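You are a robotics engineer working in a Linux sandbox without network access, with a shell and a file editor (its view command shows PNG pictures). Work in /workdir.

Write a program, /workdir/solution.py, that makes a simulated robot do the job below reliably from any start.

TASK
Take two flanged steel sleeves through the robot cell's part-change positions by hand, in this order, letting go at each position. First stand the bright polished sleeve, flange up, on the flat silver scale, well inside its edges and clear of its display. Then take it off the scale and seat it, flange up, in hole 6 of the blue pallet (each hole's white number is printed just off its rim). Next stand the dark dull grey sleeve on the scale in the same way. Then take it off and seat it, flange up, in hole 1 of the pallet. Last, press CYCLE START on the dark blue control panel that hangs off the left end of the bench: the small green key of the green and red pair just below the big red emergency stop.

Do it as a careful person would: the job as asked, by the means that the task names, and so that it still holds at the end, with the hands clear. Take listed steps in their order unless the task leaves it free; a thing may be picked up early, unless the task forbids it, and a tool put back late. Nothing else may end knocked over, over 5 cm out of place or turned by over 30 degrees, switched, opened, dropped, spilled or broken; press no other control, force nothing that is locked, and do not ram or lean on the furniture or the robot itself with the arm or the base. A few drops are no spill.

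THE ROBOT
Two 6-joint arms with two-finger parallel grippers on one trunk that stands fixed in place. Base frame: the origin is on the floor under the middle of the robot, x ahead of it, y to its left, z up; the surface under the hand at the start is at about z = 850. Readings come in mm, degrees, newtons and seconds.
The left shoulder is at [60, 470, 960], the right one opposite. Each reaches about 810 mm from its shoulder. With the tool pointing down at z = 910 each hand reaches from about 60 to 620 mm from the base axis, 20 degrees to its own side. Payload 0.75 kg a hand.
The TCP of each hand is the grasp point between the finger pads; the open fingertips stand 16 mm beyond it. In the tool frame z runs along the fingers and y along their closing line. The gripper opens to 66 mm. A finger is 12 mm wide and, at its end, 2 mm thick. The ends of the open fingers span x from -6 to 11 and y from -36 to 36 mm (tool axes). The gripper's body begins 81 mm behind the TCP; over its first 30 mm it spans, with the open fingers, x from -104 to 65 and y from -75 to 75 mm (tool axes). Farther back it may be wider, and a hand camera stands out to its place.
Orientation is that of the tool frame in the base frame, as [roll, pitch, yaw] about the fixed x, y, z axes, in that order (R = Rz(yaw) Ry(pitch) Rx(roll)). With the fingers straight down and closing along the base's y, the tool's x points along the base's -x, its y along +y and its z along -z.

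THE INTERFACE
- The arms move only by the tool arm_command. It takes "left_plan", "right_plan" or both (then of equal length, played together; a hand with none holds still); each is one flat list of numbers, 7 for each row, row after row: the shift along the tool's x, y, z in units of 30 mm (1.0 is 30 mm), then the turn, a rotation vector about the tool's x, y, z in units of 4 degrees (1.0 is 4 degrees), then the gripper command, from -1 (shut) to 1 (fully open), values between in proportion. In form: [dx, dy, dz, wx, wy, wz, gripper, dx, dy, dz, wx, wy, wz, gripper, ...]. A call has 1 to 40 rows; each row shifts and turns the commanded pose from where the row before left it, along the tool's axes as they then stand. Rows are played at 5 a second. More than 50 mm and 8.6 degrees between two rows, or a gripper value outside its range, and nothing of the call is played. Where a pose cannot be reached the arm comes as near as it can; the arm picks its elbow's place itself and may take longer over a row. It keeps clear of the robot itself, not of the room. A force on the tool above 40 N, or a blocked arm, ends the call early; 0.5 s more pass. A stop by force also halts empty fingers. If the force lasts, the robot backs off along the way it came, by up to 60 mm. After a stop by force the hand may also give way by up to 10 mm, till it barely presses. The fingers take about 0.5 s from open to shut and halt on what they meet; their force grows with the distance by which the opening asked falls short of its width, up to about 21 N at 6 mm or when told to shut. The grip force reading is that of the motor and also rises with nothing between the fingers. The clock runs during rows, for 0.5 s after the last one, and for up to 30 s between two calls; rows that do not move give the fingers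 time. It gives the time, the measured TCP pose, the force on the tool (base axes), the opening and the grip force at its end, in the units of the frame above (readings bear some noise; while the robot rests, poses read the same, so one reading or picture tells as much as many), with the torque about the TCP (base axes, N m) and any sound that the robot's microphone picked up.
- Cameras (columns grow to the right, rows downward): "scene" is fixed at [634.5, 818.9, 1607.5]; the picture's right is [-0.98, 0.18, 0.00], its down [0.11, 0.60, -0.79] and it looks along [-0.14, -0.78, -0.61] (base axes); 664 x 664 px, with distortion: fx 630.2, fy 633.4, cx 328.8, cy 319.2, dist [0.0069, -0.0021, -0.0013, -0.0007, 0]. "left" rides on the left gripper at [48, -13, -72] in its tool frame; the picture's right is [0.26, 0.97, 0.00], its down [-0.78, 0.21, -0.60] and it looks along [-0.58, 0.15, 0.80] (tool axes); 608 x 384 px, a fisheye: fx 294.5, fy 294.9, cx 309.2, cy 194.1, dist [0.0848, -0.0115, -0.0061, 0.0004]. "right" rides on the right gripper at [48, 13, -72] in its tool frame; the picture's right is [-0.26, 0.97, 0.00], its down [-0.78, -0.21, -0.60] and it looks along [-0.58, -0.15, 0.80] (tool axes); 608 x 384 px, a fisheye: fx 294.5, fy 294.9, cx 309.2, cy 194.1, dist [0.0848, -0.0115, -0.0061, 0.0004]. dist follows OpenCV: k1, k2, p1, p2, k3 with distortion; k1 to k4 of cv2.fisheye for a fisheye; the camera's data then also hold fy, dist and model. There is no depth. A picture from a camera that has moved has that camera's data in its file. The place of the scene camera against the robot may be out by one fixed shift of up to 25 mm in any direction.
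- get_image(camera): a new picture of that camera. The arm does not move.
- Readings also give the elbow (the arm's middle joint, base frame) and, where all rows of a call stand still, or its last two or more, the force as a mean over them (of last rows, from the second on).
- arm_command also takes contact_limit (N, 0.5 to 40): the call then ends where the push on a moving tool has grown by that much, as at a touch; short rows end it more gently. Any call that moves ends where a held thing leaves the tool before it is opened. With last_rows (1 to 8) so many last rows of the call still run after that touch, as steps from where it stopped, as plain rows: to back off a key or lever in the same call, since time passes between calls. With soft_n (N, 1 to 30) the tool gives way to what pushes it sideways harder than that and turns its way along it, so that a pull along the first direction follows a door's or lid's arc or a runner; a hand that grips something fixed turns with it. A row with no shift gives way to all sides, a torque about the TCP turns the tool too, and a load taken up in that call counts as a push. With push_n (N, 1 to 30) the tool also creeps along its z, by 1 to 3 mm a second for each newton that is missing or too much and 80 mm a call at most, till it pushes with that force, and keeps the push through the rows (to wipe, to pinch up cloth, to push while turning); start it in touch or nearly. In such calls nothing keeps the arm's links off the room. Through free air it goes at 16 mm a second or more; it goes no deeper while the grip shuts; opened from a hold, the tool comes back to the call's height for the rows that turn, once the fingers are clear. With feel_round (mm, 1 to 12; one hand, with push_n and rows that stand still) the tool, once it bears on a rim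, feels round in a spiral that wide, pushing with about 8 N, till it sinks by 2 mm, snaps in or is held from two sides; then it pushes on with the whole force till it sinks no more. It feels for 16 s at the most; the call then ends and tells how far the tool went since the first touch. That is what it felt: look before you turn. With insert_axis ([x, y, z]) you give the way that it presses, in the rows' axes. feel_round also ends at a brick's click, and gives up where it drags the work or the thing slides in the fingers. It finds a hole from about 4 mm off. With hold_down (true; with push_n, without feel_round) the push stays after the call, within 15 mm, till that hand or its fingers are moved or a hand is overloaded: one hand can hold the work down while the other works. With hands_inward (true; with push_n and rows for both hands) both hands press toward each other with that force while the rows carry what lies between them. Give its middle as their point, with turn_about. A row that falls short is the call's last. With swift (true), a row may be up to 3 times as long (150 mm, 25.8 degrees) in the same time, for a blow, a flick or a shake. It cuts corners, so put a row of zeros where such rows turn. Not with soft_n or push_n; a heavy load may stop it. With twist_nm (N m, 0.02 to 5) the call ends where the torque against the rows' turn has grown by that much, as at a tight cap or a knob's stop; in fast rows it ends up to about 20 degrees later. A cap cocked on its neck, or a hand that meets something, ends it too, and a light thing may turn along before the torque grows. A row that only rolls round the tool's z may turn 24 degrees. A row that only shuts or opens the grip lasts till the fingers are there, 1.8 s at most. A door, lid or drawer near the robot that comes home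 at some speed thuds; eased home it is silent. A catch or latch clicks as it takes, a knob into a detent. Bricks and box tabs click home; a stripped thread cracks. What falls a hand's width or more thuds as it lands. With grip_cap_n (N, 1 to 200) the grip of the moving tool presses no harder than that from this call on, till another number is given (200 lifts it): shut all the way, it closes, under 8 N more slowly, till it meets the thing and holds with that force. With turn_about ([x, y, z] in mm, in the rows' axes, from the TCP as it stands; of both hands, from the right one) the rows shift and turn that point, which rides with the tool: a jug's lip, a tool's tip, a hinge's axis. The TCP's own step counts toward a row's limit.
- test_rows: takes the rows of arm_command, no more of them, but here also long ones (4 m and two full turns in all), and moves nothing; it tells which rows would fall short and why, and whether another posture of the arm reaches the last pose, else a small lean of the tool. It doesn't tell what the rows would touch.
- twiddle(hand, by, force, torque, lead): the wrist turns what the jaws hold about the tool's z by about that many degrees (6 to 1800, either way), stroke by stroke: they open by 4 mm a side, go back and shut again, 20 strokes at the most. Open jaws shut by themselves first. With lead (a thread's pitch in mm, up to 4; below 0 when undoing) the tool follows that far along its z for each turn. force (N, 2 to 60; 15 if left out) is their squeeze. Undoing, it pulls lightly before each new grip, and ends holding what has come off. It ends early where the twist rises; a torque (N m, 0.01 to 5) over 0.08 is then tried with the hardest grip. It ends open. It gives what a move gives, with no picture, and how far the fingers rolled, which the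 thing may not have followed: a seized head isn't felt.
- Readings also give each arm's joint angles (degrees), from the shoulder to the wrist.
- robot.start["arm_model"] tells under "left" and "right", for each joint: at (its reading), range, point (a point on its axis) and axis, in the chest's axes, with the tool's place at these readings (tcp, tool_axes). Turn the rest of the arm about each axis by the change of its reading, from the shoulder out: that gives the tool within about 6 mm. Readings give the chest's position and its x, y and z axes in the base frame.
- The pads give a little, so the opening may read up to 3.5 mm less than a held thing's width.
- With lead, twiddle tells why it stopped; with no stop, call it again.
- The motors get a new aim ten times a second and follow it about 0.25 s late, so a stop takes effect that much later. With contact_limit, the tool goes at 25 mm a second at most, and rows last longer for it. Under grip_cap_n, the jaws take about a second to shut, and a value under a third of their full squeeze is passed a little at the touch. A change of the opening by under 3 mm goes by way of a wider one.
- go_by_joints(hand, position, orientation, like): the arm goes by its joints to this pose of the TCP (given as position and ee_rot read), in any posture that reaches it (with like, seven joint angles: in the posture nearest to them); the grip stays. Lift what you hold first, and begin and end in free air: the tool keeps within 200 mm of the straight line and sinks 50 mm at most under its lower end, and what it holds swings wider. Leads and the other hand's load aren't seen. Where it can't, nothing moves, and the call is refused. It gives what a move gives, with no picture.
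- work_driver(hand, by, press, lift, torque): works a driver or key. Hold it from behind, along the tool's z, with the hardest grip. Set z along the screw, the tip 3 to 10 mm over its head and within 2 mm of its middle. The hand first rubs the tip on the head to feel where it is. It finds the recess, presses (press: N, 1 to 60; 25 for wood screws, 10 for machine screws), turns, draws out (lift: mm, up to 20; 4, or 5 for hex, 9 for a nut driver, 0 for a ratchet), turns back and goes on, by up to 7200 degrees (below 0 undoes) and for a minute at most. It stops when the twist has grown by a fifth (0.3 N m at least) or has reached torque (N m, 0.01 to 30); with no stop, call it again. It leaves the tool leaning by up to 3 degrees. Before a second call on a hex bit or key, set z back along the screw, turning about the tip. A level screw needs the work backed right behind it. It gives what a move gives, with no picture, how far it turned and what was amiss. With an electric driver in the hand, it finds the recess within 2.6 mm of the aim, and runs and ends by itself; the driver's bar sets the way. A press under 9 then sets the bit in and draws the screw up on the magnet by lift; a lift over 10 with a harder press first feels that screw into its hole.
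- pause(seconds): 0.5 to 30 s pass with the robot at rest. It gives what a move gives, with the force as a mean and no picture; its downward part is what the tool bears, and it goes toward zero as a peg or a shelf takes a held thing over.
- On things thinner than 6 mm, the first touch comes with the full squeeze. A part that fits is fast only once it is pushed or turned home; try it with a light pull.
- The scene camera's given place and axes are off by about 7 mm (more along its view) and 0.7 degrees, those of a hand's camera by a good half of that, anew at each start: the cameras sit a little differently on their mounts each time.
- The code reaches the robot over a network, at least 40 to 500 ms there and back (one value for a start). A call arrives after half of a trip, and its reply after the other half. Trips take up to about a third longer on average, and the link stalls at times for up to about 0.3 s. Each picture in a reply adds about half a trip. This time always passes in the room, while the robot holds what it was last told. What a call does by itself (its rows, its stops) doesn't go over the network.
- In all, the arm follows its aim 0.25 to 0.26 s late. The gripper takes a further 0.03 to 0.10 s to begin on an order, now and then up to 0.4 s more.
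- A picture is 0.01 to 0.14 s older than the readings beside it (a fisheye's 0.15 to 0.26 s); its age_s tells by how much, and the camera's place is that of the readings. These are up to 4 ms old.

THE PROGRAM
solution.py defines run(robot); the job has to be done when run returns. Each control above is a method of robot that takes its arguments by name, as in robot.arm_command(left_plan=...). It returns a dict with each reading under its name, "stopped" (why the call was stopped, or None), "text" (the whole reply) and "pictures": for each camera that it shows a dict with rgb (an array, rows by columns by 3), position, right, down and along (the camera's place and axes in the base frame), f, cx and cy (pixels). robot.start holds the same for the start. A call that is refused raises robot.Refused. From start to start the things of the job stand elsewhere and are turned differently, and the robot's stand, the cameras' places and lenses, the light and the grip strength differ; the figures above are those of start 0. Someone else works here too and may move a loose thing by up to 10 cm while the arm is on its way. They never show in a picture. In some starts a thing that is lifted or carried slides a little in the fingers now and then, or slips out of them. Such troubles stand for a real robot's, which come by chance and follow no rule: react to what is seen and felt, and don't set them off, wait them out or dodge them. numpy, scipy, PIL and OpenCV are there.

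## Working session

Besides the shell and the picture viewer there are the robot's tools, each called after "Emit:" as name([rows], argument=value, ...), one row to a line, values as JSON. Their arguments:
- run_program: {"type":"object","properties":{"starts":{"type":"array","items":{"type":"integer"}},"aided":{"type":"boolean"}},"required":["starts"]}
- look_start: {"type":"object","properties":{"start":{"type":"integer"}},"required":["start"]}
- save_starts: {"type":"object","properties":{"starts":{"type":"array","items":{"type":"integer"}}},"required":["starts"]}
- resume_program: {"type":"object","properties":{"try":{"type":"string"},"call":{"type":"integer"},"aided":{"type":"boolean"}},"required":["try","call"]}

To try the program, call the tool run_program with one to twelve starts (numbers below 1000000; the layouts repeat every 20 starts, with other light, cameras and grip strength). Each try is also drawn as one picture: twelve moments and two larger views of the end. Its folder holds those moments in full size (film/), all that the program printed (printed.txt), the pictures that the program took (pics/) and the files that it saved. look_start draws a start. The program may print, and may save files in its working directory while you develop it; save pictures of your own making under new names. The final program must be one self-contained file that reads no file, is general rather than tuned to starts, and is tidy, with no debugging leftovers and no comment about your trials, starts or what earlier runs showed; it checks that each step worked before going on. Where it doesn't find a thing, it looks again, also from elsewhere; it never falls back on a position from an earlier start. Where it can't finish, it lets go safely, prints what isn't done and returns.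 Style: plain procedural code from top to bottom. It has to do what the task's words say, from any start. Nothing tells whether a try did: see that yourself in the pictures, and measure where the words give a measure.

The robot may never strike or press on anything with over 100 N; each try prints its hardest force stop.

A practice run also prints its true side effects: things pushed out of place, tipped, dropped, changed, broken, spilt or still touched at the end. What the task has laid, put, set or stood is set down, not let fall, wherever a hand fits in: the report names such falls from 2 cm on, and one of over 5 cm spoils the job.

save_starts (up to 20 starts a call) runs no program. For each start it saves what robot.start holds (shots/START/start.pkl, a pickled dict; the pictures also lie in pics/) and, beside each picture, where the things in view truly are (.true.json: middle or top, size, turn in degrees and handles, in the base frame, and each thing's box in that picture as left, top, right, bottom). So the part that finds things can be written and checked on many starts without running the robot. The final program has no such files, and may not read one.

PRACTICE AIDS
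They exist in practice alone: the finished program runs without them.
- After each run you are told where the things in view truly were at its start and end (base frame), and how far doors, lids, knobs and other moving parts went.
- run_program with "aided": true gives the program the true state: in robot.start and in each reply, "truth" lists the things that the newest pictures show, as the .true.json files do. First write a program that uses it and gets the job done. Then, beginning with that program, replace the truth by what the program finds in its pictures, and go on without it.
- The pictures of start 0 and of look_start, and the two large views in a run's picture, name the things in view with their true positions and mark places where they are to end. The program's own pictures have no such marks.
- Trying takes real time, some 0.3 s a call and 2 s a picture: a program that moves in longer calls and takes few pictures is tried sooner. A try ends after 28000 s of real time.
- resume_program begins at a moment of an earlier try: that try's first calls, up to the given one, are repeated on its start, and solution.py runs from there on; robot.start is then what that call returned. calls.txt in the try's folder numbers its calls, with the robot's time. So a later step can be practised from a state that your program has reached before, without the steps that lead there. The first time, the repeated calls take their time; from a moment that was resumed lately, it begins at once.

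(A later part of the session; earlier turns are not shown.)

```bash
cd /workdir && ls && ls runs | tail -30 && wc -l solution.py dev/*.py | tail -30
```

```text
dev
pics
runs
shots
solution.py
start0
026_start142
026_start147
026_start151
026_start167
026_start187
026_start207
027_start5000
027_start5001
027_start5002
027_start5003
027_start5004
027_start5005
027_start5013
027_start5015
027_start5016
027_start5017
028_start5000
029_start200
029_start201
029_start204
030_start5006
030_start5007
030_start5008
030_start5009
030_start5010
030_start5011
030_start5012
030_start5014
030_start5018
030_start5019
     9 dev/t10.py
    43 dev/t11.py
    12 dev/t12.py
    24 dev/t13.py
    22 dev/t14.py
    19 dev/t15.py
    20 dev/t16.py
     9 dev/t17.py
    21 dev/t18.py
    18 dev/t19.py
    15 dev/t2.py
    23 dev/t20.py
    31 dev/t21.py
    29 dev/t22.py
    10 dev/t23.py
    25 dev/t24.py
    27 dev/t26.py
    11 dev/t3.py
    11 dev/t4.py
    51 dev/t5.py
    11 dev/t6.py
    22 dev/t7.py
    13 dev/t8.py
    20 dev/t9.py
    12 dev/tr.py
   376 dev/vis.py
   122 dev/vis2.py
    75 dev/vis3.py
    13 dev/why.py
  6376 total
```

```bash
cd /workdir && cat dev/job.py
```

```text
SEATS = {"polished": 6, "dull": 1}
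WORK_CENTRE = np.array([420.0, 0.0, BENCH_Z])
SEARCH_SPOTS = ((130, 120), (130, -30), (-40, 120), (-40, -60), (-40, -230))
PAN_CENTRE, PAN_ROOM, PAN_LIMIT = np.array([18.0, 0.0, 0.0]), np.array([24.0, 27.0]), np.array([39.0, 42.0])
# Flat spots between the pallet's holes, where a sleeve can rest while it changes hands.
RESTS = [np.array([x, y, 0.0]) for x in (-40, 0, 40) for y in (-39, 0, 39) if x == 0 or y != 0]
# Behind the scale, the fixture and its posts take up the bench as far to the left as this.
FIXTURE_LEFT = -65.0
HOLE_DEPTH, CLEARANCE = 22.0, 18.0
# A held sleeve looks about 1 mm farther from the shoulder than it is. Should its foot keep catching on a hole's rim,
# the aim moves round the hole's middle.
SETTING_OFFSETS = ((1.0, 0.0), (1.0, 0.0), (3.2, 0.0), (1.0, 2.2), (1.0, -2.2), (-1.2, 0.0))
# How far the fingers lean at least, and at most when seating, when standing on the scale and when reaching out.
LEAST_TILT, SEATING_TILT, STANDING_TILT, MOST_TILT = 15.0, 32.0, 40.0, 60.0
# Farther out than this the shoulder hardly raises a sleeve, so it is first slid nearer.
LIFTING_RANGE = 620.0


def scene_view(cell):
    view = make_view(cell["robot"].get_image(camera="scene")["pictures"]["scene"])
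    view["p"] = view["p"] + cell["scene_shift"]
    return view


def levelled(fit):
    return dict(p=fit["p"], R=righting(fit["R"][:, 2]) @ fit["R"])


def well_seen(fit, share, count):
    return fit is not None and fit["share"] > share and fit["share"] * fit["seen"] > count


def clearest(fits):
    return max(fits, key=lambda fit: fit["share"] * fit["seen"])


def level_grid(half, step):
    return np.mgrid[-half:half + 1:step, -half:half + 1:step, 0:1].reshape(3, -1).T


def upright(fit):
    return fit["R"][2, 2] > np.cos(np.radians(7))


def bench_height(cell):
    return cell["pallet"]["p"][2] - PALLET_TOP


def use(cell, hand):
    """The arm that is to work next; the other one gets out of its way."""
    for arm in cell["arms"].values():
        if arm["hand"] != hand:
            park(arm)
    return cell["arms"][hand]


def look_for_pallet(arm, guess):
    for offset in ((0, 0, 0), (0, 90, 0), (0, -90, 0), (100, 0, 0), (-80, 0, 0)):
        view = look_at(arm, guess + offset, 190)
        fit = find_pallet(view, guess + offset, 120)
        dbg("pallet", arm["hand"], fs(fit))  # DBG
        if well_seen(fit, 0.56, 110) and fit["R"][2, 2] > 0.98:
            return view, fit
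    raise Unfinished("the pallet was not found")


def survey_pallet(cell, overview):
    """Finds the pallet and brings the scene camera and both hands into one frame by it."""
    from_scene = find_pallet(overview, WORK_CENTRE + PALLET_TOP * UP, 250)
    dbg("pallet scene", fs(from_scene))  # DBG
    pallet = levelled(from_scene) if well_seen(from_scene, 0.55, 120) else None
    for hand in ("right", "left"):
        arm = use(cell, hand)
        view, fit = look_for_pallet(arm, WORK_CENTRE + PALLET_TOP * UP if pallet is None else pallet["p"])
        if pallet is None or np.linalg.norm(turn_of(pallet["R"] @ fit["R"].T)) > 10:
            pallet = levelled(fit)
        correct_twist(arm, view, pallet["R"] @ fit["R"].T, [fit])
        if hand == "right":
            pallet["p"] = fit["p"]
            cell["pallet"] = pallet
            if well_seen(from_scene, 0.55, 120):
                cell["scene_shift"] = cell["scene_shift"] + fit["p"] - from_scene["p"]
            survey_scale(cell, overview)
        else:
            correct_shift(arm, view, pallet["p"] - fit["p"])
        dbg("twist", hand, turn_of(arm["twist"]), "shift", arm["shift"])  # DBG


def survey_scale(cell, overview):
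    arm = use(cell, "right")
    level = WORK_CENTRE * LEVEL + [-50, -150, bench_height(cell) + SCALE_TOP]
    places = [cell["scale"]["p"] if "scale" in cell else find_scale(overview, level, 130)["p"]]
    for place in places + [level + [x, y, 0] for x, y in ((0, 0), (0, -150), (0, 150), (80, -50))]:
        for _ in range(2):
            nearer = place + 55 * unit((arm["shoulder"] - place) * LEVEL)
            fit = find_scale(look_at(arm, nearer, 250, 0.0), place, 130)
            dbg("scale", fs(fit))  # DBG
            if not (well_seen(fit, 0.7, 55) and fit["match"] > 0.45):
                break
            if fit["display"] > 0.012:
                cell["scale"] = levelled(fit)
                return
            place = fit["p"]
    raise Unfinished("the scale was not found")


def sleeves_in(cell, view, centre, half, count):
    """The upright sleeves that a view shows, each with its brightness against that of the bench."""
    centre = centre * LEVEL + (bench_height(cell) + SLEEVE_HEIGHT) * UP
    image, free, _ = top_view(view, view["rgb"], centre - SLEEVE_HEIGHT * UP, 250, 5.0)
    wood = image[(free > 0.5) & (image[..., 0] > 1.25 * image[..., 2])]
    found = [fit for fit in find_flanges(view, centre, half, (2, 15, 28), count) if upright(fit)]
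    for fit in found:
        fit["shine"] = np.log(flange_brightness(view, fit) / (np.median(wood.mean(1)) if len(wood) else 128.0))
        dbg("   flange", fs(fit))  # DBG
    return found


def arm_for(cell, place):
    return use(cell, "left" if place[1] > -130 else "right")


def standing_sleeves(cell, overview):
    """Up to two sleeves that stand flange up, the brighter one first."""
    from_scene = sleeves_in(cell, overview, WORK_CENTRE, 330, 4)
    places = [fit["p"] for fit in from_scene] + list(cell["sleeves"].values())
    places += [WORK_CENTRE + [x, y, SLEEVE_HEIGHT] for x, y in SEARCH_SPOTS]
    found = []
    for place in places:
        if len(found) < 2 and all(np.linalg.norm(place - fit["p"]) > 45 for fit in found):
            for fit in sleeves_in(cell, look_at(arm_for(cell, place), place, 160), place, 130, 3):
                if all(np.linalg.norm(fit["p"] - other["p"]) > 45 for other in found):
                    found.append(fit)
    found = sorted(found, key=lambda fit: -fit["rings"])[:2]
    twins = [[other for other in from_scene if np.linalg.norm(other["p"] - fit["p"]) < 45] for fit in found]
    shines = [fit["shine"] + (twin[0]["shine"] if all(twins) else 0.0) for fit, twin in zip(found, twins)]
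    dbg("shines", *shines)  # DBG
    return [found[i]["p"] for i in np.argsort(shines)[::-1]]


def name_sleeves(cell, tops):
    """The brighter sleeve is the polished one, unless a sleeve is still where it was last known to be."""
    def stayed(names):
        known = cell["sleeves"]
        return sum(np.linalg.norm(top - known[name]) < 25 for name, top in zip(names, tops) if name in known)

    return dict(zip(max(("polished", "dull"), ("dull", "polished"), key=stayed), tops))


def seat_of(cell, hole):
    """Where the top of a sleeve is when it sits in this hole."""
    return cell["pallet"]["p"] + cell["pallet"]["R"] @ HOLES[hole] + (SLEEVE_HEIGHT - HOLE_DEPTH) * UP


def place_of(cell, top):
    """Where a sleeve with this top stands: a hole's number, "scale", "pallet" or "bench"."""
    for hole in HOLES:
        off = top - seat_of(cell, hole)
        if np.hypot(*off[:2]) < 10 and abs(off[2]) < 7:
            return hole
    for place, centre, half in (("scale", PAN_CENTRE, PAN_LIMIT), ("pallet", 0.0, PALLET_HALF)):
        off = (top - cell[place]["p"]) @ cell[place]["R"] - centre
        if (np.abs(off[:2]) < half).all() and abs(off[2] - SLEEVE_HEIGHT) < 9:
            return place
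    return "bench"


def others(cell, name):
    return [top for key, top in cell["sleeves"].items() if key != name]


def grasp_pose(top, R, axis=UP):
    return top - FLANGE_THICKNESS / 2 * axis - R @ GRASP_POINT


def spots_at(cell, name, place):
    """Where the top of a sleeve may come to be at a place, each with the cost of choosing it."""
    if place in HOLES:
        return [(seat_of(cell, place), 0.0)]
    if place == "scale":
        offsets = level_grid(1, 1) * [*PAN_ROOM, 0]
        spots = [(PAN_CENTRE + offset, 0.15 * np.linalg.norm(offset)) for offset in offsets]
    else:
        spots = [(rest, 0.5 * (56 - min(np.linalg.norm(rest - hole) for hole in HOLES.values()))) for rest in RESTS]
    spots = [(cell[place]["p"] + cell[place]["R"] @ spot + SLEEVE_HEIGHT * UP, cost) for spot, cost in spots]
    return [spot for spot in spots if all(np.linalg.norm(spot[0] - other) > 85 for other in others(cell, name))]


def strain(cell, arm, start, end, place):
    """How awkward it is for an arm to take a sleeve from start to end, and the tilt of its fingers for that."""
    height = cell["pallet"]["p"][2] + CLEARANCE + SLEEVE_HEIGHT - FLANGE_THICKNESS / 2
    least, easy = (max(tilt_to_reach(arm, top * LEVEL + height * UP, reach) for top in (start, end))
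                   for reach in (LOADED_LIMIT, LOADED_REACH))
    if place == "pallet" and tilt_to_reach(arm, start, ARM_LIMIT - 2) <= MOST_TILT:
        least = min(least, MOST_TILT)
    limit = SEATING_TILT if place in HOLES else STANDING_TILT
    tilt = max(LEAST_TILT, least, min(easy, limit))
    if tilt > (MOST_TILT if place == "pallet" else limit):
        return np.inf, tilt
    over_fixture = arm["hand"] == "right" and tilt > 30 and place_of(cell, start) == "bench"
    cost = 15 + max(tilt, 30) + 8 * np.clip(easy - tilt, 0, 12) + 250 * over_fixture
    return cost + 40 * cell["mishaps"].count((arm["hand"], place)), tilt


def easiest_way(cell, name, start, goals, may_rest, known):
    """Cost and first move (hand, tilt, spot, place) of a sleeve's easiest way from start through the goals."""
    key = (*start, len(goals), may_rest)
    if goals and key not in known:
        plans = [(np.inf, None)]
        for place, onward in ((goals[0], goals[1:]), ("pallet", goals))[:1 + may_rest]:
            for spot, cost in spots_at(cell, name, place):
                cost += easiest_way(cell, name, spot, onward, place != "pallet", known)[0]
                for hand, arm in cell["arms"].items():
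                    awkward, tilt = strain(cell, arm, start, spot, place)
                    plans.append((cost + awkward, (hand, tilt, spot, place)))
        known[key] = min(plans, key=lambda plan: plan[0])
    return known.get(key, (0.0, None))


def plan_move(cell, name, goals):
    """Hand, tilt, spot and place of the next move of a sleeve."""
    move = easiest_way(cell, name, cell["sleeves"][name], goals, True, {})[1]
    if move is None:
        raise Unfinished(f"the {name} sleeve is out of reach")
    dbg("PLAN", name, cell["sleeves"][name], place_of(cell, cell["sleeves"][name]), "->", *move, None)  # DBG
    return move


def hide_sleeve(view, p, R):
    for radius, depths in ((FLANGE_RADIUS, (0, FLANGE_THICKNESS)), (BODY_RADIUS, (0, SLEEVE_HEIGHT))):
        hide(view, np.vstack([ring(radius + 0.5, 24, -depth)[0] for depth in depths]) @ R.T + p, 5)


def align(cell, arm, view, place, fits=(), spread=8):
    """Corrects the arm's idea of its pose, and the fits, by the scale or pallet. Tells whether that was seen."""
    thing = cell["scale" if place == "scale" else "pallet"]
    starts = thing["p"] + level_grid(spread, 8)
    if place == "scale":
        tries = [fit_scale(view, start, thing["R"]) for start in starts]
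    else:
        tries = [fit_pallet(view, start, thing["R"], (8, 8, 5, 2, 2, 2), (14, 10, 7, 4, 3, 2, 2)) for start in starts]
    fit = clearest(tries)
    dbg("   align", place, fs(fit), "off", fit["p"] - thing["p"])  # DBG
    if not well_seen(fit, 0.6, 17):
        return False
    if place != "scale":
        correct_twist(arm, view, righting(fit["R"][:, 2]), [fit, *fits])
        correct_twist(arm, view, thing["R"] @ fit["R"].T, [fit, *fits])
    correct_shift(arm, view, thing["p"] - fit["p"])
    for other in fits:
        other["p"] = other["p"] + thing["p"] - fit["p"]
    return True


def sight_sleeve(cell, arm, name, spread):
    """Looks at a standing sleeve, which also shows the arm where up is. Tells whether it is about where it was."""
    view = look(arm)
    top = cell["sleeves"][name]
    fit = fit_flange(view, top, np.eye(3), spread)
    dbg("   sight", fs(fit), "off", fit["p"] - top)  # DBG
    if not (well_seen(fit, 0.48, 60) and upright(fit)):
        return False
    correct_twist(arm, view, righting(fit["R"][:, 2]), [fit])
    place = place_of(cell, top)
    if place != "bench" and spread > 6:
        for other in others(cell, name) + [fit["p"]]:
            hide_sleeve(view, other, np.eye(3))
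        align(cell, arm, view, place, [fit])
    cell["sleeves"][name] = fit["p"]
    return True


def holding(arm):
    return abs(arm["opening"] - 2 * FLANGE_RADIUS + 1.5) < 3.5


def held_pose(arm, view):
    return view["tool_p"] + view["tool_R"] @ arm["held"][0], view["tool_R"] @ arm["held"][1]


def sight_held(arm, view):
    """Updates the pose of the held sleeve in the tool's frame. Tells whether it was seen."""
    p, R = held_pose(arm, view)
    for spread, lean in ((4, 3), (12, 8)):
        fit = fit_flange(view, p, R, spread, lean)
        dbg("   held", fs(fit), "tool", view["tool_R"].T @ (fit["p"] - view["tool_p"]))  # DBG
        if well_seen(fit, 0.65, 80):
            arm["held"] = view["tool_R"].T @ (fit["p"] - view["tool_p"]), view["tool_R"].T @ fit["R"]
            return True
    return False


def let_go(arm):
    arm["held"] = None
    set_grip(arm, 1.0)
    nudge(arm, 22 * UP - 12 * arm["R"][:, 2])
    nudge(arm, 30 * UP - 50 * arm["R"][:, 2], speed=15.0)


def close_on(arm, top, axes, R):
    """Shuts the fingers on the sleeve with this pose, if the tool has got to it. Tells whether it is held."""
    off = (grasp_pose(top, R, axes[:, 2]) - arm["p"]) @ R
    dbg("grasp off", off, "reach", np.linalg.norm(wrist_of(arm, arm["p"], arm["twist"].T @ arm["R"])))  # DBG
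    if (np.abs(off) < [4.5, 3, 6]).all():
        arm["held"] = (top - arm["p"]) @ arm["R"], arm["R"].T @ axes
        set_grip(arm, -1.0)
        dbg("opening", arm["opening"])  # DBG
        if holding(arm):
            return True
    let_go(arm)
    return False


def grasp(cell, arm, name, tilt):
    """Takes hold of a standing sleeve by its flange. Tells whether it is held."""
    R = leaning(arm, cell["sleeves"][name], tilt)
    go_over(arm, grasp_pose(cell["sleeves"][name], R) - 70 * R[:, 2] + 35 * UP, R)
    for spread, back, rise in ((22, 38, 0.9 * max(tilt - 25, 0)), (6, 0, 0)):
        if not sight_sleeve(cell, arm, name, spread):
            return False
        top = cell["sleeves"][name]
        R = leaning(arm, top, tilt)
        settle(arm, grasp_pose(top, R) - back * R[:, 2] + rise * UP, R, 1.0 + back / 40, 1.5 + back / 12)
    return close_on(arm, top, np.eye(3), R)


def room_on_bench(view, foot, half, step):
    """How far each point of a grid round foot lies from the bench's edges and from the things on it."""
    image, free, grid = top_view(view, warmth(view), foot, half, step)
    wood = (free > 0.5) & (image > 0.55 * np.percentile(image[free > 0.5], 80))
    wood = cv2.medianBlur(wood.astype(np.uint8), 5)
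    bench = np.zeros_like(wood)
    if wood.any():
< truncated lines 336-505 >
...ront of the gripper's body, in the tool's frame.
FINGER_POINTS = np.linspace((4, 36, 16), (16, 48, -20), 4)
HAND_POINTS = np.vstack([FINGER_POINTS, FINGER_POINTS * [1, -1, 1],
                         [[x, y, -81] for x in (65, 10, -45, -104) for y in (-75, -25, 25, 75)]])


def ground_under(cell, points):
    """The height of the bench, the scale or the pallet at each point."""
    heights = np.full(len(points), bench_height(cell))
    for thing, half in ((cell["scale"], SCALE_HALF), (cell["pallet"], PALLET_HALF)):
        heights[(np.abs((points - thing["p"]) @ thing["R"])[:, :2] < half + 5).all(1)] = thing["p"][2]
    return heights


def headroom(cell, name, points):
    """How far the points stay from the ground, from the other sleeve and from the fixture behind the scale."""
    behind_scale = points[:, 0] - cell["scale"]["p"][0] - SCALE_HALF[0]
    gaps = [points[:, 2] - ground_under(cell, points), np.maximum(-behind_scale, points[:, 1] - FIXTURE_LEFT)]
    for other in others(cell, name):
        beside = np.linalg.norm((points - other) * LEVEL, axis=1) - FLANGE_RADIUS - 8
        gaps.append(np.maximum(beside, points[:, 2] - other[2]))
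    return np.min(gaps)


def changed_places(cell, overview):
    """Where the scene camera shows something of a sleeve's size that differs from its first picture."""
    change = np.log((overview["rgb"] + 20) / (cell["first_picture"] + 20))
    change = np.clip(np.abs(change - np.median(change, (0, 1))).max(2) - 0.06, 0, 0.3)
    image, _, grid = top_view(overview, change, cell["pallet"]["p"] + [60, -100, 10], 280, 5.0)
    score = cv2.GaussianBlur(image, (0, 0), 4) - 0.7 * cv2.GaussianBlur(image, (0, 0), 14)
    return [grid[row, column] for value, row, column in peaks(score, 8, 13) if value > 0.06]


def fallen_poses(cell, place):
    """How a fallen sleeve may lie or lean in a hole near a place: groups of tops, each with its axes."""
    headings = [turn(heading * UP) for heading in range(0, 360, 12)]
    poses = []
    for tile in level_grid(48, 48):
        tops = place + tile + level_grid(22, 4)
        tops[:, 2] = ground_under(cell, tops) + LYING_HEIGHT
        poses += [(tops, R @ turn([0, LYING_TILT, 0])) for R in headings]
    for hole in HOLES.values():
        feet = cell["pallet"]["p"] + cell["pallet"]["R"] @ hole + level_grid(12, 4)
        for tilt, height in LEANING * int(np.linalg.norm(feet.mean(0) - place) < 75):
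            top = np.array([SLEEVE_HEIGHT * np.sin(np.radians(tilt)), 0, height])
            poses += [(feet + R @ top, R @ turn([0, tilt, 0])) for R in headings]
    return poses


def sight_fallen(view, fallen, spread):
    """The pose of a fallen sleeve, seen anew within about spread mm of where it was, or None."""
    tops = fallen["p"] + level_grid(spread, 4)
    fit = find_sleeve(view, [(tops + rise * spread * UP, turn(swing * spread * UP) @ fallen["R"])
                             for rise in (-0.4, 0, 0.4) for swing in (-0.3, 0, 0.3)])
    return fit if well_seen(fit, 0.45, 60) else None


def wrist_angles(arm, p, R):
    """How far the wrist has to bend, and the tool to roll about the fingers, for a pose."""
    wrist = wrist_of(arm, p, R)
    dip = np.degrees(np.arccos(min(np.linalg.norm(wrist) / STRAIGHT_ARM, 1.0)))
    forearm = turn(dip * unit(np.cross(UP, wrist))) @ unit(wrist)
    hinge = np.cross(forearm, R[:, 2]) @ R
    return np.degrees([np.arccos(forearm @ R[:, 2]), np.arctan2(hinge[0], hinge[1])])


def picking_pose(fallen, tilt, roll):
    """The tool's pose that would lean by tilt if the sleeve stood, rolled about the sleeve's axis."""
    axis = fallen["R"][:, 2]
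    R = turn(roll * axis) @ tool_axes(heading_of(axis), tilt - np.degrees(np.arccos(axis[2])))
    return grasp_pose(fallen["p"], R, axis), R


def picking_cost(cell, arm, name, fallen, tilt, roll):
    p, R = picking_pose(fallen, tilt, roll)
    room = headroom(cell, name, HAND_POINTS @ R.T + p)
    reach = np.linalg.norm(wrist_of(arm, p + 40 * UP, R))
    bend, spin = wrist_angles(arm, p, R)
    if room < 1 or reach > EASY_REACH or not 15 < bend < 120 or abs(spin) > 165:
        return np.inf
    cost = 0.1 * abs(spin) + 20 * abs(R[2, 1]) + abs(tilt - 36) + 4 * max(8 - room, 0) + max(reach - LOADED_REACH, 0)
    return cost + 30 * cell["mishaps"].count((arm["hand"], "fallen"))


def look_for_fallen(cell, name, overview):
    """The pose of a fallen sleeve that a hand can get at, with the hand, tilt and roll for that; or None."""
    last_known = cell["sleeves"][name]
    for place in sorted(changed_places(cell, overview), key=lambda place: np.linalg.norm(place - last_known)):
        arm = arm_for(cell, place)
        view = look_at(arm, place, 150, 5.0)
        for other in others(cell, name):
            hide_sleeve(view, other, np.eye(3))
        fallen = find_sleeve(view, fallen_poses(cell, place))
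        fallen = sight_fallen(look_at(arm, fallen["p"], 70, 25.0), fallen, 16) if well_seen(fallen, 0.5, 80) else None
        if fallen is not None:
            cost, *picking = min((picking_cost(cell, arm, name, fallen, tilt, roll), hand, tilt, roll)
                                 for hand, arm in cell["arms"].items()
                                 for tilt in range(28, 45, 4) for roll in range(0, 360, 6))
            dbg("EVENT fallen", picking, cost, fallen["p"], heading_of(fallen["R"][:, 2]), np.degrees(np.arccos(fallen["R"][2, 2])))  # DBG
            if np.isfinite(cost):
                return fallen, *picking
    return None


def roll_tool(arm, degrees):
    """Rolls the tool about the fingers."""
    return steer(arm, [(arm["aim_p"], arm["aim_R"] @ turn(part * degrees * UP)) for part in (0.5, 1.0)], 15.0)


def grasp_fallen(arm, fallen, tilt, roll):
    """Takes hold of a fallen sleeve by its flange. Tells whether it is held."""
    p, R = picking_pose(fallen, tilt, roll)
    above = p - 60 * R[:, 2] + 45 * UP
    spin = wrist_angles(arm, above, R)[1]
    if go_over(arm, above, R @ turn(-spin * UP)) or roll_tool(arm, spin):
        return False
    for spread, back in ((28, 48), (8, 30), (4, 0)):
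        seen = sight_fallen(look(arm), fallen, spread)
        if seen is None and back:
            return False
        fallen = seen or fallen
        p, R = picking_pose(fallen, tilt, roll)
        settle(arm, p - back * R[:, 2], R, 1.0 + spread / 10, 1.5 + spread / 5)
    return close_on(arm, fallen["p"], fallen["R"], R)


def unwind(arm):
    roll_tool(arm, -wrist_angles(arm, arm["aim_p"], arm["aim_R"])[1])


def stand_up(cell, name, fallen, hand, tilt, roll):
    """Picks up a sleeve that has fallen over and stands it on the pallet or, with the right hand, on the scale."""
    arm, place = use(cell, hand), "pallet" if hand == "left" else "scale"
    cell["mishaps"].append((hand, "fallen"))
    cell["sleeves"][name] = fallen["p"]
    if grasp_fallen(arm, fallen, tilt, roll):
        spot = nearest_spot(cell, arm, name, place)
        p, R = carrying_pose(arm, spot * LEVEL + (cell["pallet"]["p"][2] + 2 * SLEEVE_HEIGHT) * UP)
        stood = lift(arm, 40) and carry_to(arm, [(0.7 * arm["p"] * LEVEL + p * [0.3, 0.3, 1], arm["R"])], 10.0)
        if stood:
            unwind(arm)
            stood = carry_to(arm, [(p, R)], 10.0)
        dbg_truth(arm)  # DBG
        if stood:
            sight_place(cell, arm, name, place, 16)
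            settle(arm, *carrying_pose(arm, spot + 25 * UP), 3.0, 6.0)
            stood = set_down(cell, arm, name, place, spot)
        if not stood:
            lower(arm, arm["p"], arm["R"], 150.0)
        dbg("EVENT stood", stood)  # DBG
        nudge(arm, 4 * UP)
        let_go(arm)
    nudge(arm, 40 * UP, speed=15.0)
    unwind(arm)


def survey(cell):
    """Finds the pallet, the scale and both sleeves, and stands up a sleeve that has fallen over."""
    for _ in range(4):
        for arm in cell["arms"].values():
            park(arm)
        overview, before = scene_view(cell), cell["scene_shift"]
        cell.setdefault("first_picture", overview["rgb"])
        survey_pallet(cell, overview)
        overview["p"] = overview["p"] + cell["scene_shift"] - before
        standing = name_sleeves(cell, standing_sleeves(cell, overview))
        if len(standing) == 2:
            cell["sleeves"] = standing
            return
        if standing and cell["sleeves"]:
            cell["sleeves"].update(standing)
            name = next(name for name in SEATS if name not in standing)
            found = look_for_fallen(cell, name, overview)
            if found is not None:
                stand_up(cell, name, *found)
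    raise Unfinished("a sleeve was found neither standing nor lying where a hand can pick it up")


def bring(cell, name, goals):
    for _ in range(10):
        if place_of(cell, cell["sleeves"][name]) == cell["set_at"].get(name) == goals[0]:
            return
        if not move_sleeve(cell, name, goals):
            survey(cell)
    raise Unfinished(f"the {name} sleeve did not get to its place")


def check_seats(cell):
    """Looks whether both sleeves still sit in their holes, and seats again one that does not."""
    for _ in range(3):
        arm, seated = use(cell, "left"), []
        for name, hole in SEATS.items():
            hover(arm, cell["sleeves"][name], 80, 15.0)
            seated.append(sight_sleeve(cell, arm, name, 22) and place_of(cell, cell["sleeves"][name]) == hole)
        if all(seated):
            return
        survey(cell)
        for name, hole in SEATS.items():
            bring(cell, name, (hole,))
    raise Unfinished("the sleeves were not both seen in their holes")


FINGERTIP = np.array([4.0, 0.0, 15.5])
# How far the wrist may be sent from the shoulder to reach the panel.
PRESSING_LIMIT = 600.0
# The key is at the end of its travel when it pushes back harder than this.
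KEY_HOME_FORCE = 5.0


def look_for_key(arm):
    set_grip(arm, 1.0)
    for side, height, heading in ((-50, 130, -12), (-130, 130, -25), (0, 130, 10), (-50, 200, -12), (-50, 70, -12)):
        swing_to(arm, arm["shoulder"] + [450, side, height], tool_axes(heading, 88))
        key = find_key(look(arm))
        dbg("key", fs(key))  # DBG
        if well_seen(key, 0.7, 70):
            return key
    raise Unfinished("the CYCLE START key was not found")


def pressing_axes(arm, key):
    """Fingers square to the panel, or turned from that toward the arm's own line as far as the reach demands."""
    square = tool_axes(heading_of(key["R"][:, 0]), 90)
    line = key["p"] - arm["shoulder"]
    swing = turn_of(tool_axes(heading_of(line), 90 + np.degrees(np.arcsin(unit(line)[2]))) @ square.T)
    for part in np.linspace(0, 1, 11):
        R = turn(part * swing) @ square
        if np.linalg.norm(wrist_of(arm, key["p"] - R @ FINGERTIP, arm["twist"].T @ R)) < EASY_REACH:
            break
    return R


def sight_key(arm, key):
    """The key's pose, seen anew from close by, or None."""
    view = look(arm)
    starts = [key["p"]] + [p for p, _ in key_pairs(view) if np.linalg.norm(p - key["p"]) < 40]
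    fit = clearest(fit_key(view, p, key["R"], close=True) for p in starts)
    dbg("   key", fs(fit), "off", fit["p"] - key["p"])  # DBG
    red, green, _ = sample(view["rgb"], project(view, upright_ring(fit["p"], 1, 12)[0])).mean(0)
    return dict(p=fit["p"], R=key["R"]) if well_seen(fit, 0.6, 40) and green > red else None


def advance(arm, goal, R, step):
    """Takes the tool along its fingers as far as goal, steering onto the line through it, and ends early at a click.

    Steady steps keep each joint turning one way, so that its friction does not make the tool hunt. On the stretched
    arm that friction can trip the force stop, so a stop counts only if the tool has got no farther since the last."""
    left_at_stop = np.inf
    for _ in range(40):
        off, lead = (goal - arm["p"]) @ R, (arm["aim_p"] - arm["p"]) @ R
        dbg("    advance", off, "lag", (arm["p"] - arm["aim_p"]) @ R, arm["force"] @ R)  # DBG
        if off[2] < 1:
            return True
        stopped = nudge(arm, R @ [*np.clip(0.7 * off[:2], -2 * step, 2 * step), step], 0.5 * turn_to(arm, R))
        left = (goal - arm["p"]) @ R[:, 2]
        if arm["clicked"] or stopped and left > left_at_stop - 0.3:
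            break
        if stopped:
            left_at_stop = left
            nudge(arm, R @ (lead * LEVEL))
    return False


def press_key(arm, key):
    """One approach to the key with the shut fingers. Tells whether it clicked."""
    R = pressing_axes(arm, key)
    arm["grip"] = -1.0
    travel(arm, [(key["p"] - R @ (FINGERTIP + [0, 0, gap]) + rise * UP, R) for gap, rise in ((170, 15), (120, 0))])
    for gap, step in ((70, 12.0), (32, 7.0), (7, 4.0)):
        key = sight_key(arm, key)
        if key is None or not advance(arm, key["p"] - R @ (FINGERTIP + [0, 0, gap]), R, step):
            return False
    if np.hypot(*((key["p"] - arm["p"]) @ R - FINGERTIP)[:2]) > 4.5:
        return False
    friction = arm["force"]
    advance(arm, key["p"] - R @ (FINGERTIP - [0, 0, 7]), R, 1.6)
    if not arm["clicked"]:
        return False
    for _ in range(3):
        if (friction - arm["force"]) @ R[:, 2] > KEY_HOME_FORCE or nudge(arm, 0.8 * R[:, 2]):
            break
    return True


def press_cycle_start(cell):
    arm = use(cell, "left")
    park(arm)
    arm["limit"] = PRESSING_LIMIT
    for _ in range(5):
        clicked = press_key(arm, look_for_key(arm))
        dbg("clicked", clicked)  # DBG
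        nudge(arm, -25 * arm["R"][:, 2])
        for _ in range(4):
            if not nudge(arm, -110 * arm["R"][:, 2], speed=15.0):
                break
        if clicked:
            return
    raise Unfinished("CYCLE START did not click")


def clear_hands(cell):
    """Sets down whatever is still held and takes both hands away from the work."""
    for arm in cell["arms"].values():
        try:
            if arm["held"] is not None and holding(arm):
                lower(arm, arm["p"], arm["R"], 150.0)
            if arm["held"] is not None:
                let_go(arm)
            park(arm)
        except cell["robot"].Refused as reason:
            print(f"The {arm['hand']} hand could not be taken away: {reason}")


def run(robot):
    cell = dict(robot=robot, arms={hand: make_arm(robot, hand) for hand in SIDE}, scene_shift=np.zeros(3),
                sleeves={}, set_at={}, mishaps=[])
    to_do = [step for name, hole in SEATS.items()
             for step in (f"stand the {name} sleeve on the scale", f"seat the {name} sleeve in hole {hole}")]
    to_do += ["check both seats", "press CYCLE START"]
    try:
        survey(cell)
        for name, hole in SEATS.items():
            for goals in (("scale", hole), (hole,)):
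                bring(cell, name, goals)
                to_do.pop(0)
        for step in (check_seats, press_cycle_start):
            step(cell)
            to_do.pop(0)
    except (Unfinished, robot.Refused) as reason:
        print(f"Stopped, because {reason}. Not done: {'; '.join(to_do)}.")
    clear_hands(cell)
```

```bash
cd /workdir && sed -n 334,508p dev/job.py
```

```text
    bench = np.zeros_like(wood)
    if wood.any():
        cv2.fillConvexPoly(bench, cv2.convexHull(cv2.findNonZero(wood)), 1)
    bare = cv2.medianBlur(bench & (wood | (free < 0.5)), 5)
    return step * cv2.distanceTransform(bare, cv2.DIST_L2, 5), grid


def slid_nearer(cell, arm, name):
    """Where a sleeve that is too far out for lifting can be slid to over bare bench, or None."""
    top, half, step = cell["sleeves"][name], 210.0, 3.0
    inward = (arm["shoulder"] - top) * LEVEL
    if place_of(cell, top) != "bench" or np.linalg.norm(inward) < LIFTING_RANGE:
        return None
    view = look_at(arm, top + 70 * unit(inward), 170)
    hide_sleeve(view, top, np.eye(3))
    room, grid = room_on_bench(view, top - SLEEVE_HEIGHT * UP, half, step)
    shifts = (grid[::2, ::2].reshape(-1, 3) - top) * LEVEL
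    shifts = shifts[np.linalg.norm(shifts, axis=1) < 130]
    ways = shifts[:, None] * np.linspace(0, 1, 25)[:, None]
    gaps = [sample(room, (ways[..., 1::-1] + half) / step) - BODY_RADIUS]
    for other in others(cell, name):
        gaps.append(np.linalg.norm((top + ways - other) * LEVEL, axis=2) - 2 * FLANGE_RADIUS - 15)
    for thing, size in ((cell["pallet"], PALLET_HALF), (cell["scale"], SCALE_HALF)):
        outside = np.maximum(np.abs((top + ways - thing["p"]) @ thing["R"])[..., :2] - size, 0)
        gaps.append(np.linalg.norm(outside, axis=2) - BODY_RADIUS)
    gaps = np.min(gaps, 0)
    clear = (gaps[:, -1] > 18) & (gaps.min(1) > np.minimum(gaps[:, 0] - 3, 18))
    gain = np.linalg.norm(inward) - np.maximum(np.linalg.norm(inward - shifts, axis=1), LIFTING_RANGE - 30)
    best = np.where(clear, gain - 0.25 * np.linalg.norm(shifts, axis=1), -np.inf).argmax()
    dbg("EVENT slide", shifts[best], gain[best], clear[best], gaps[best, 0])  # DBG
    return top + shifts[best] if clear[best] and gain[best] > 15 else None


def slide(cell, arm, name, spot):
    """Slides the gripped sleeve along the bench, which bears its weight. Tells whether it is still in the fingers."""
    top, R = cell["sleeves"][name], arm["R"]
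    goal = arm["p"] + spot - top
    for _ in range(14):
        shift = (goal - arm["p"]) * LEVEL
        dbg("    slide", shift, "lag", arm["p"] - arm["aim_p"], arm["force"], arm["opening"], turn_to(arm, R))  # DBG
        if np.linalg.norm(shift) < 6 or not holding(arm):
            break
        easing = (arm["p"][2] + 12 - arm["aim_p"][2]) * UP
        nudge(arm, shift * min(1.0, 22 / np.linalg.norm(shift)) + easing, turn_to(arm, R), 4.0)
    cell["sleeves"][name] = spot + (arm["p"] - goal) * LEVEL
    return holding(arm)


def lift(arm, height):
    """Raises the held sleeve straight up by height, in steps that keep it over its spot. Tells whether it got there."""
    goal, R = arm["p"] + height * UP, arm["R"]
    for _ in range(24):
        shift = goal - arm["p"]
        dbg("    lift", shift, "lag", arm["p"] - arm["aim_p"], arm["force"], arm["opening"], turn_to(arm, R))  # DBG
        if shift[2] < 3 or not holding(arm) or nudge(arm, 0.8 * shift * LEVEL + 8 * UP, turn_to(arm, R)):
            break
    return holding(arm) and arm["p"][2] > goal[2] - 3


def lower(arm, goal, R, beyond=12.0):
    """Lowers the held sleeve straight down till it bears on something. Tells how far above goal the tool is then."""
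    sinking, stalls = False, 0
    for _ in range(70):
        shift, height = goal - arm["p"], arm["p"][2]
        dbg("    lower", shift, "lag", arm["p"] - arm["aim_p"], arm["force"], arm["opening"])  # DBG
        if stalls >= (1 if arm["force"][2] > 8.5 else 3) or shift[2] > beyond or not holding(arm):
            break
        steering = 0.0 if stalls else 0.6
        if nudge(arm, steering * shift * LEVEL - 4 * UP, steering * turn_to(arm, R)):
            break
        sunk = height - arm["p"][2]
        sinking = sinking or sunk > 2.5 or arm["force"][2] > 8.5
        stalls = stalls + 1 if sinking and sunk < 1.3 else 0
    return arm["p"][2] - goal[2]


def carrying_pose(arm, top):
    """The pose of the tool that holds the sleeve upright with its top at top."""
    R = facing(arm, top, righting(arm["R"] @ arm["held"][1][:, 2]) @ arm["R"])
    return top - R @ arm["held"][0], R


def carry_to(arm, poses, speed):
    """Takes the loaded hand through the poses, aiming above them by as much as the arm sags now."""
    sag, droop = (arm["aim_p"][2] - arm["p"][2]) * UP, arm["R"].T @ arm["twist"] @ arm["aim_R"]
    return not steer(arm, [(p + sag, arm["twist"].T @ R @ droop) for p, R in poses], speed) and holding(arm)


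def carry(cell, arm, name, spot):
    """Lifts the sleeve over what lies on its way and takes it to above spot. Tells whether it got there."""
    for attempt in range(3):
        way = np.linspace(arm["p"], spot, 30) * LEVEL
        tops = [spot * LEVEL + (cell["pallet"]["p"][2] + CLEARANCE + SLEEVE_HEIGHT) * UP]
        for other in others(cell, name):
            near = way[np.linalg.norm(way - other * LEVEL, axis=1) < 72]
            if len(near):
                tops.insert(0, near[-1] + (other[2] + CLEARANCE + SLEEVE_HEIGHT) * UP)
        poses = [carrying_pose(arm, top) for top in tops]
        if lift(arm, poses[0][0][2] - arm["p"][2]) and carry_to(arm, poses, 14.0 - 4 * attempt):
            dbg("carried", arm["p"], "lag", arm["p"] - arm["aim_p"], arm["opening"], "reach", np.linalg.norm(wrist_of(arm, arm["p"], arm["twist"].T @ arm["R"])))  # DBG
            return True
    return False


def sight_place(cell, arm, name, place, spread=8):
    """Looks at the held sleeve and at the place below it. Tells whether both were seen."""
    view = look(arm)
    top, axes = held_pose(arm, view)
    seen = (view["p"] - top) @ axes[:, 2] > 6 and sight_held(arm, view)
    hide_sleeve(view, *held_pose(arm, view))
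    for other in others(cell, name):
        hide_sleeve(view, other, np.eye(3))
    return align(cell, arm, view, place, spread=spread) and seen


def set_down(cell, arm, name, place, spot):
    """Stands or seats the held sleeve at spot. Tells whether it has got there."""
    depth = HOLE_DEPTH if place in HOLES else 0.0
    hovers = ((20, 1.0), (9, 1.0), (7, 0.8)) if depth else ((12, 2.0),)
    for outward, sideways in SETTING_OFFSETS:
        goal = spot + turn(heading_of(spot - arm["shoulder"]) * UP) @ [outward, sideways, 0]
        for gap, exactness in hovers:
            if not holding(arm) or not (sight_place(cell, arm, name, place) or place == "pallet"):
                return False
            settle(arm, *carrying_pose(arm, goal + (depth + gap) * UP), exactness, 4.0, tries=6)
        short = lower(arm, *carrying_pose(arm, goal))
        dbg("short", short)  # DBG
        if abs(short) < (7 if depth else 11) and holding(arm):
            cell["sleeves"][name], cell["set_at"][name] = spot, place
            return True
        lift(arm, depth + CLEARANCE - short)
    return False


def nearest_spot(cell, arm, name, place):
    return min(spots_at(cell, name, place), key=lambda spot: np.linalg.norm(spot[0] - arm["shoulder"]) + 8 * spot[1])[0]


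def move_sleeve(cell, name, goals):
    """One move of a sleeve toward the first of its goals. Tells whether it ended where it was meant to."""
    hand, tilt, spot, place = plan_move(cell, name, goals)
    arm = use(cell, hand)
    nearer = slid_nearer(cell, arm, name)
    if nearer is not None:
        spot, place = nearer, "bench"
    if not grasp(cell, arm, name, tilt):
        return False
    cell["set_at"][name] = None
    if place == "bench":
        placed = slide(cell, arm, name, spot)
    else:
        placed = carry(cell, arm, name, spot) and set_down(cell, arm, name, place, spot)
    if not holding(arm):
        cell["sleeves"][name] = arm["p"]
    elif not placed:
        cell["mishaps"].append((hand, place))
        rest = nearest_spot(cell, arm, name, "pallet")
        dbg("PUT BACK", rest)  # DBG
        if not (carry(cell, arm, name, rest) and set_down(cell, arm, name, "pallet", rest)):
            lower(arm, arm["p"], arm["R"], 150.0)
    nudge(arm, 4 * UP)
    let_go(arm)
    placed = placed and sight_sleeve(cell, arm, name, 14)
    dbg("NOW", name, placed, cell["sleeves"][name], place_of(cell, cell["sleeves"][name]))  # DBG
    return placed and place_of(cell, cell["sleeves"][name]) == place


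# A sleeve on its side rests on its flange and its foot: the lean of its axis, and the height of its top's middle.
LYING_TILT, LYING_HEIGHT = 76.0, 31.0
# The same for a sleeve that leans with its foot in a hole.
LEANING = ((16.0, 53.0), (28.0, 44.0), (39.0, 35.0), (50.0, 31.0), (61.0, 31.0))
# Points on the fingers and on the front of the gripper's body, in the tool's frame.
FINGER_POINTS = np.linspace((4, 36, 16), (16, 48, -20), 4)
HAND_POINTS = np.vstack([FINGER_POINTS, FINGER_POINTS * [1, -1, 1],
                         [[x, y, -81] for x in (65, 10, -45, -104) for y in (-75, -25, 25, 75)]])
```

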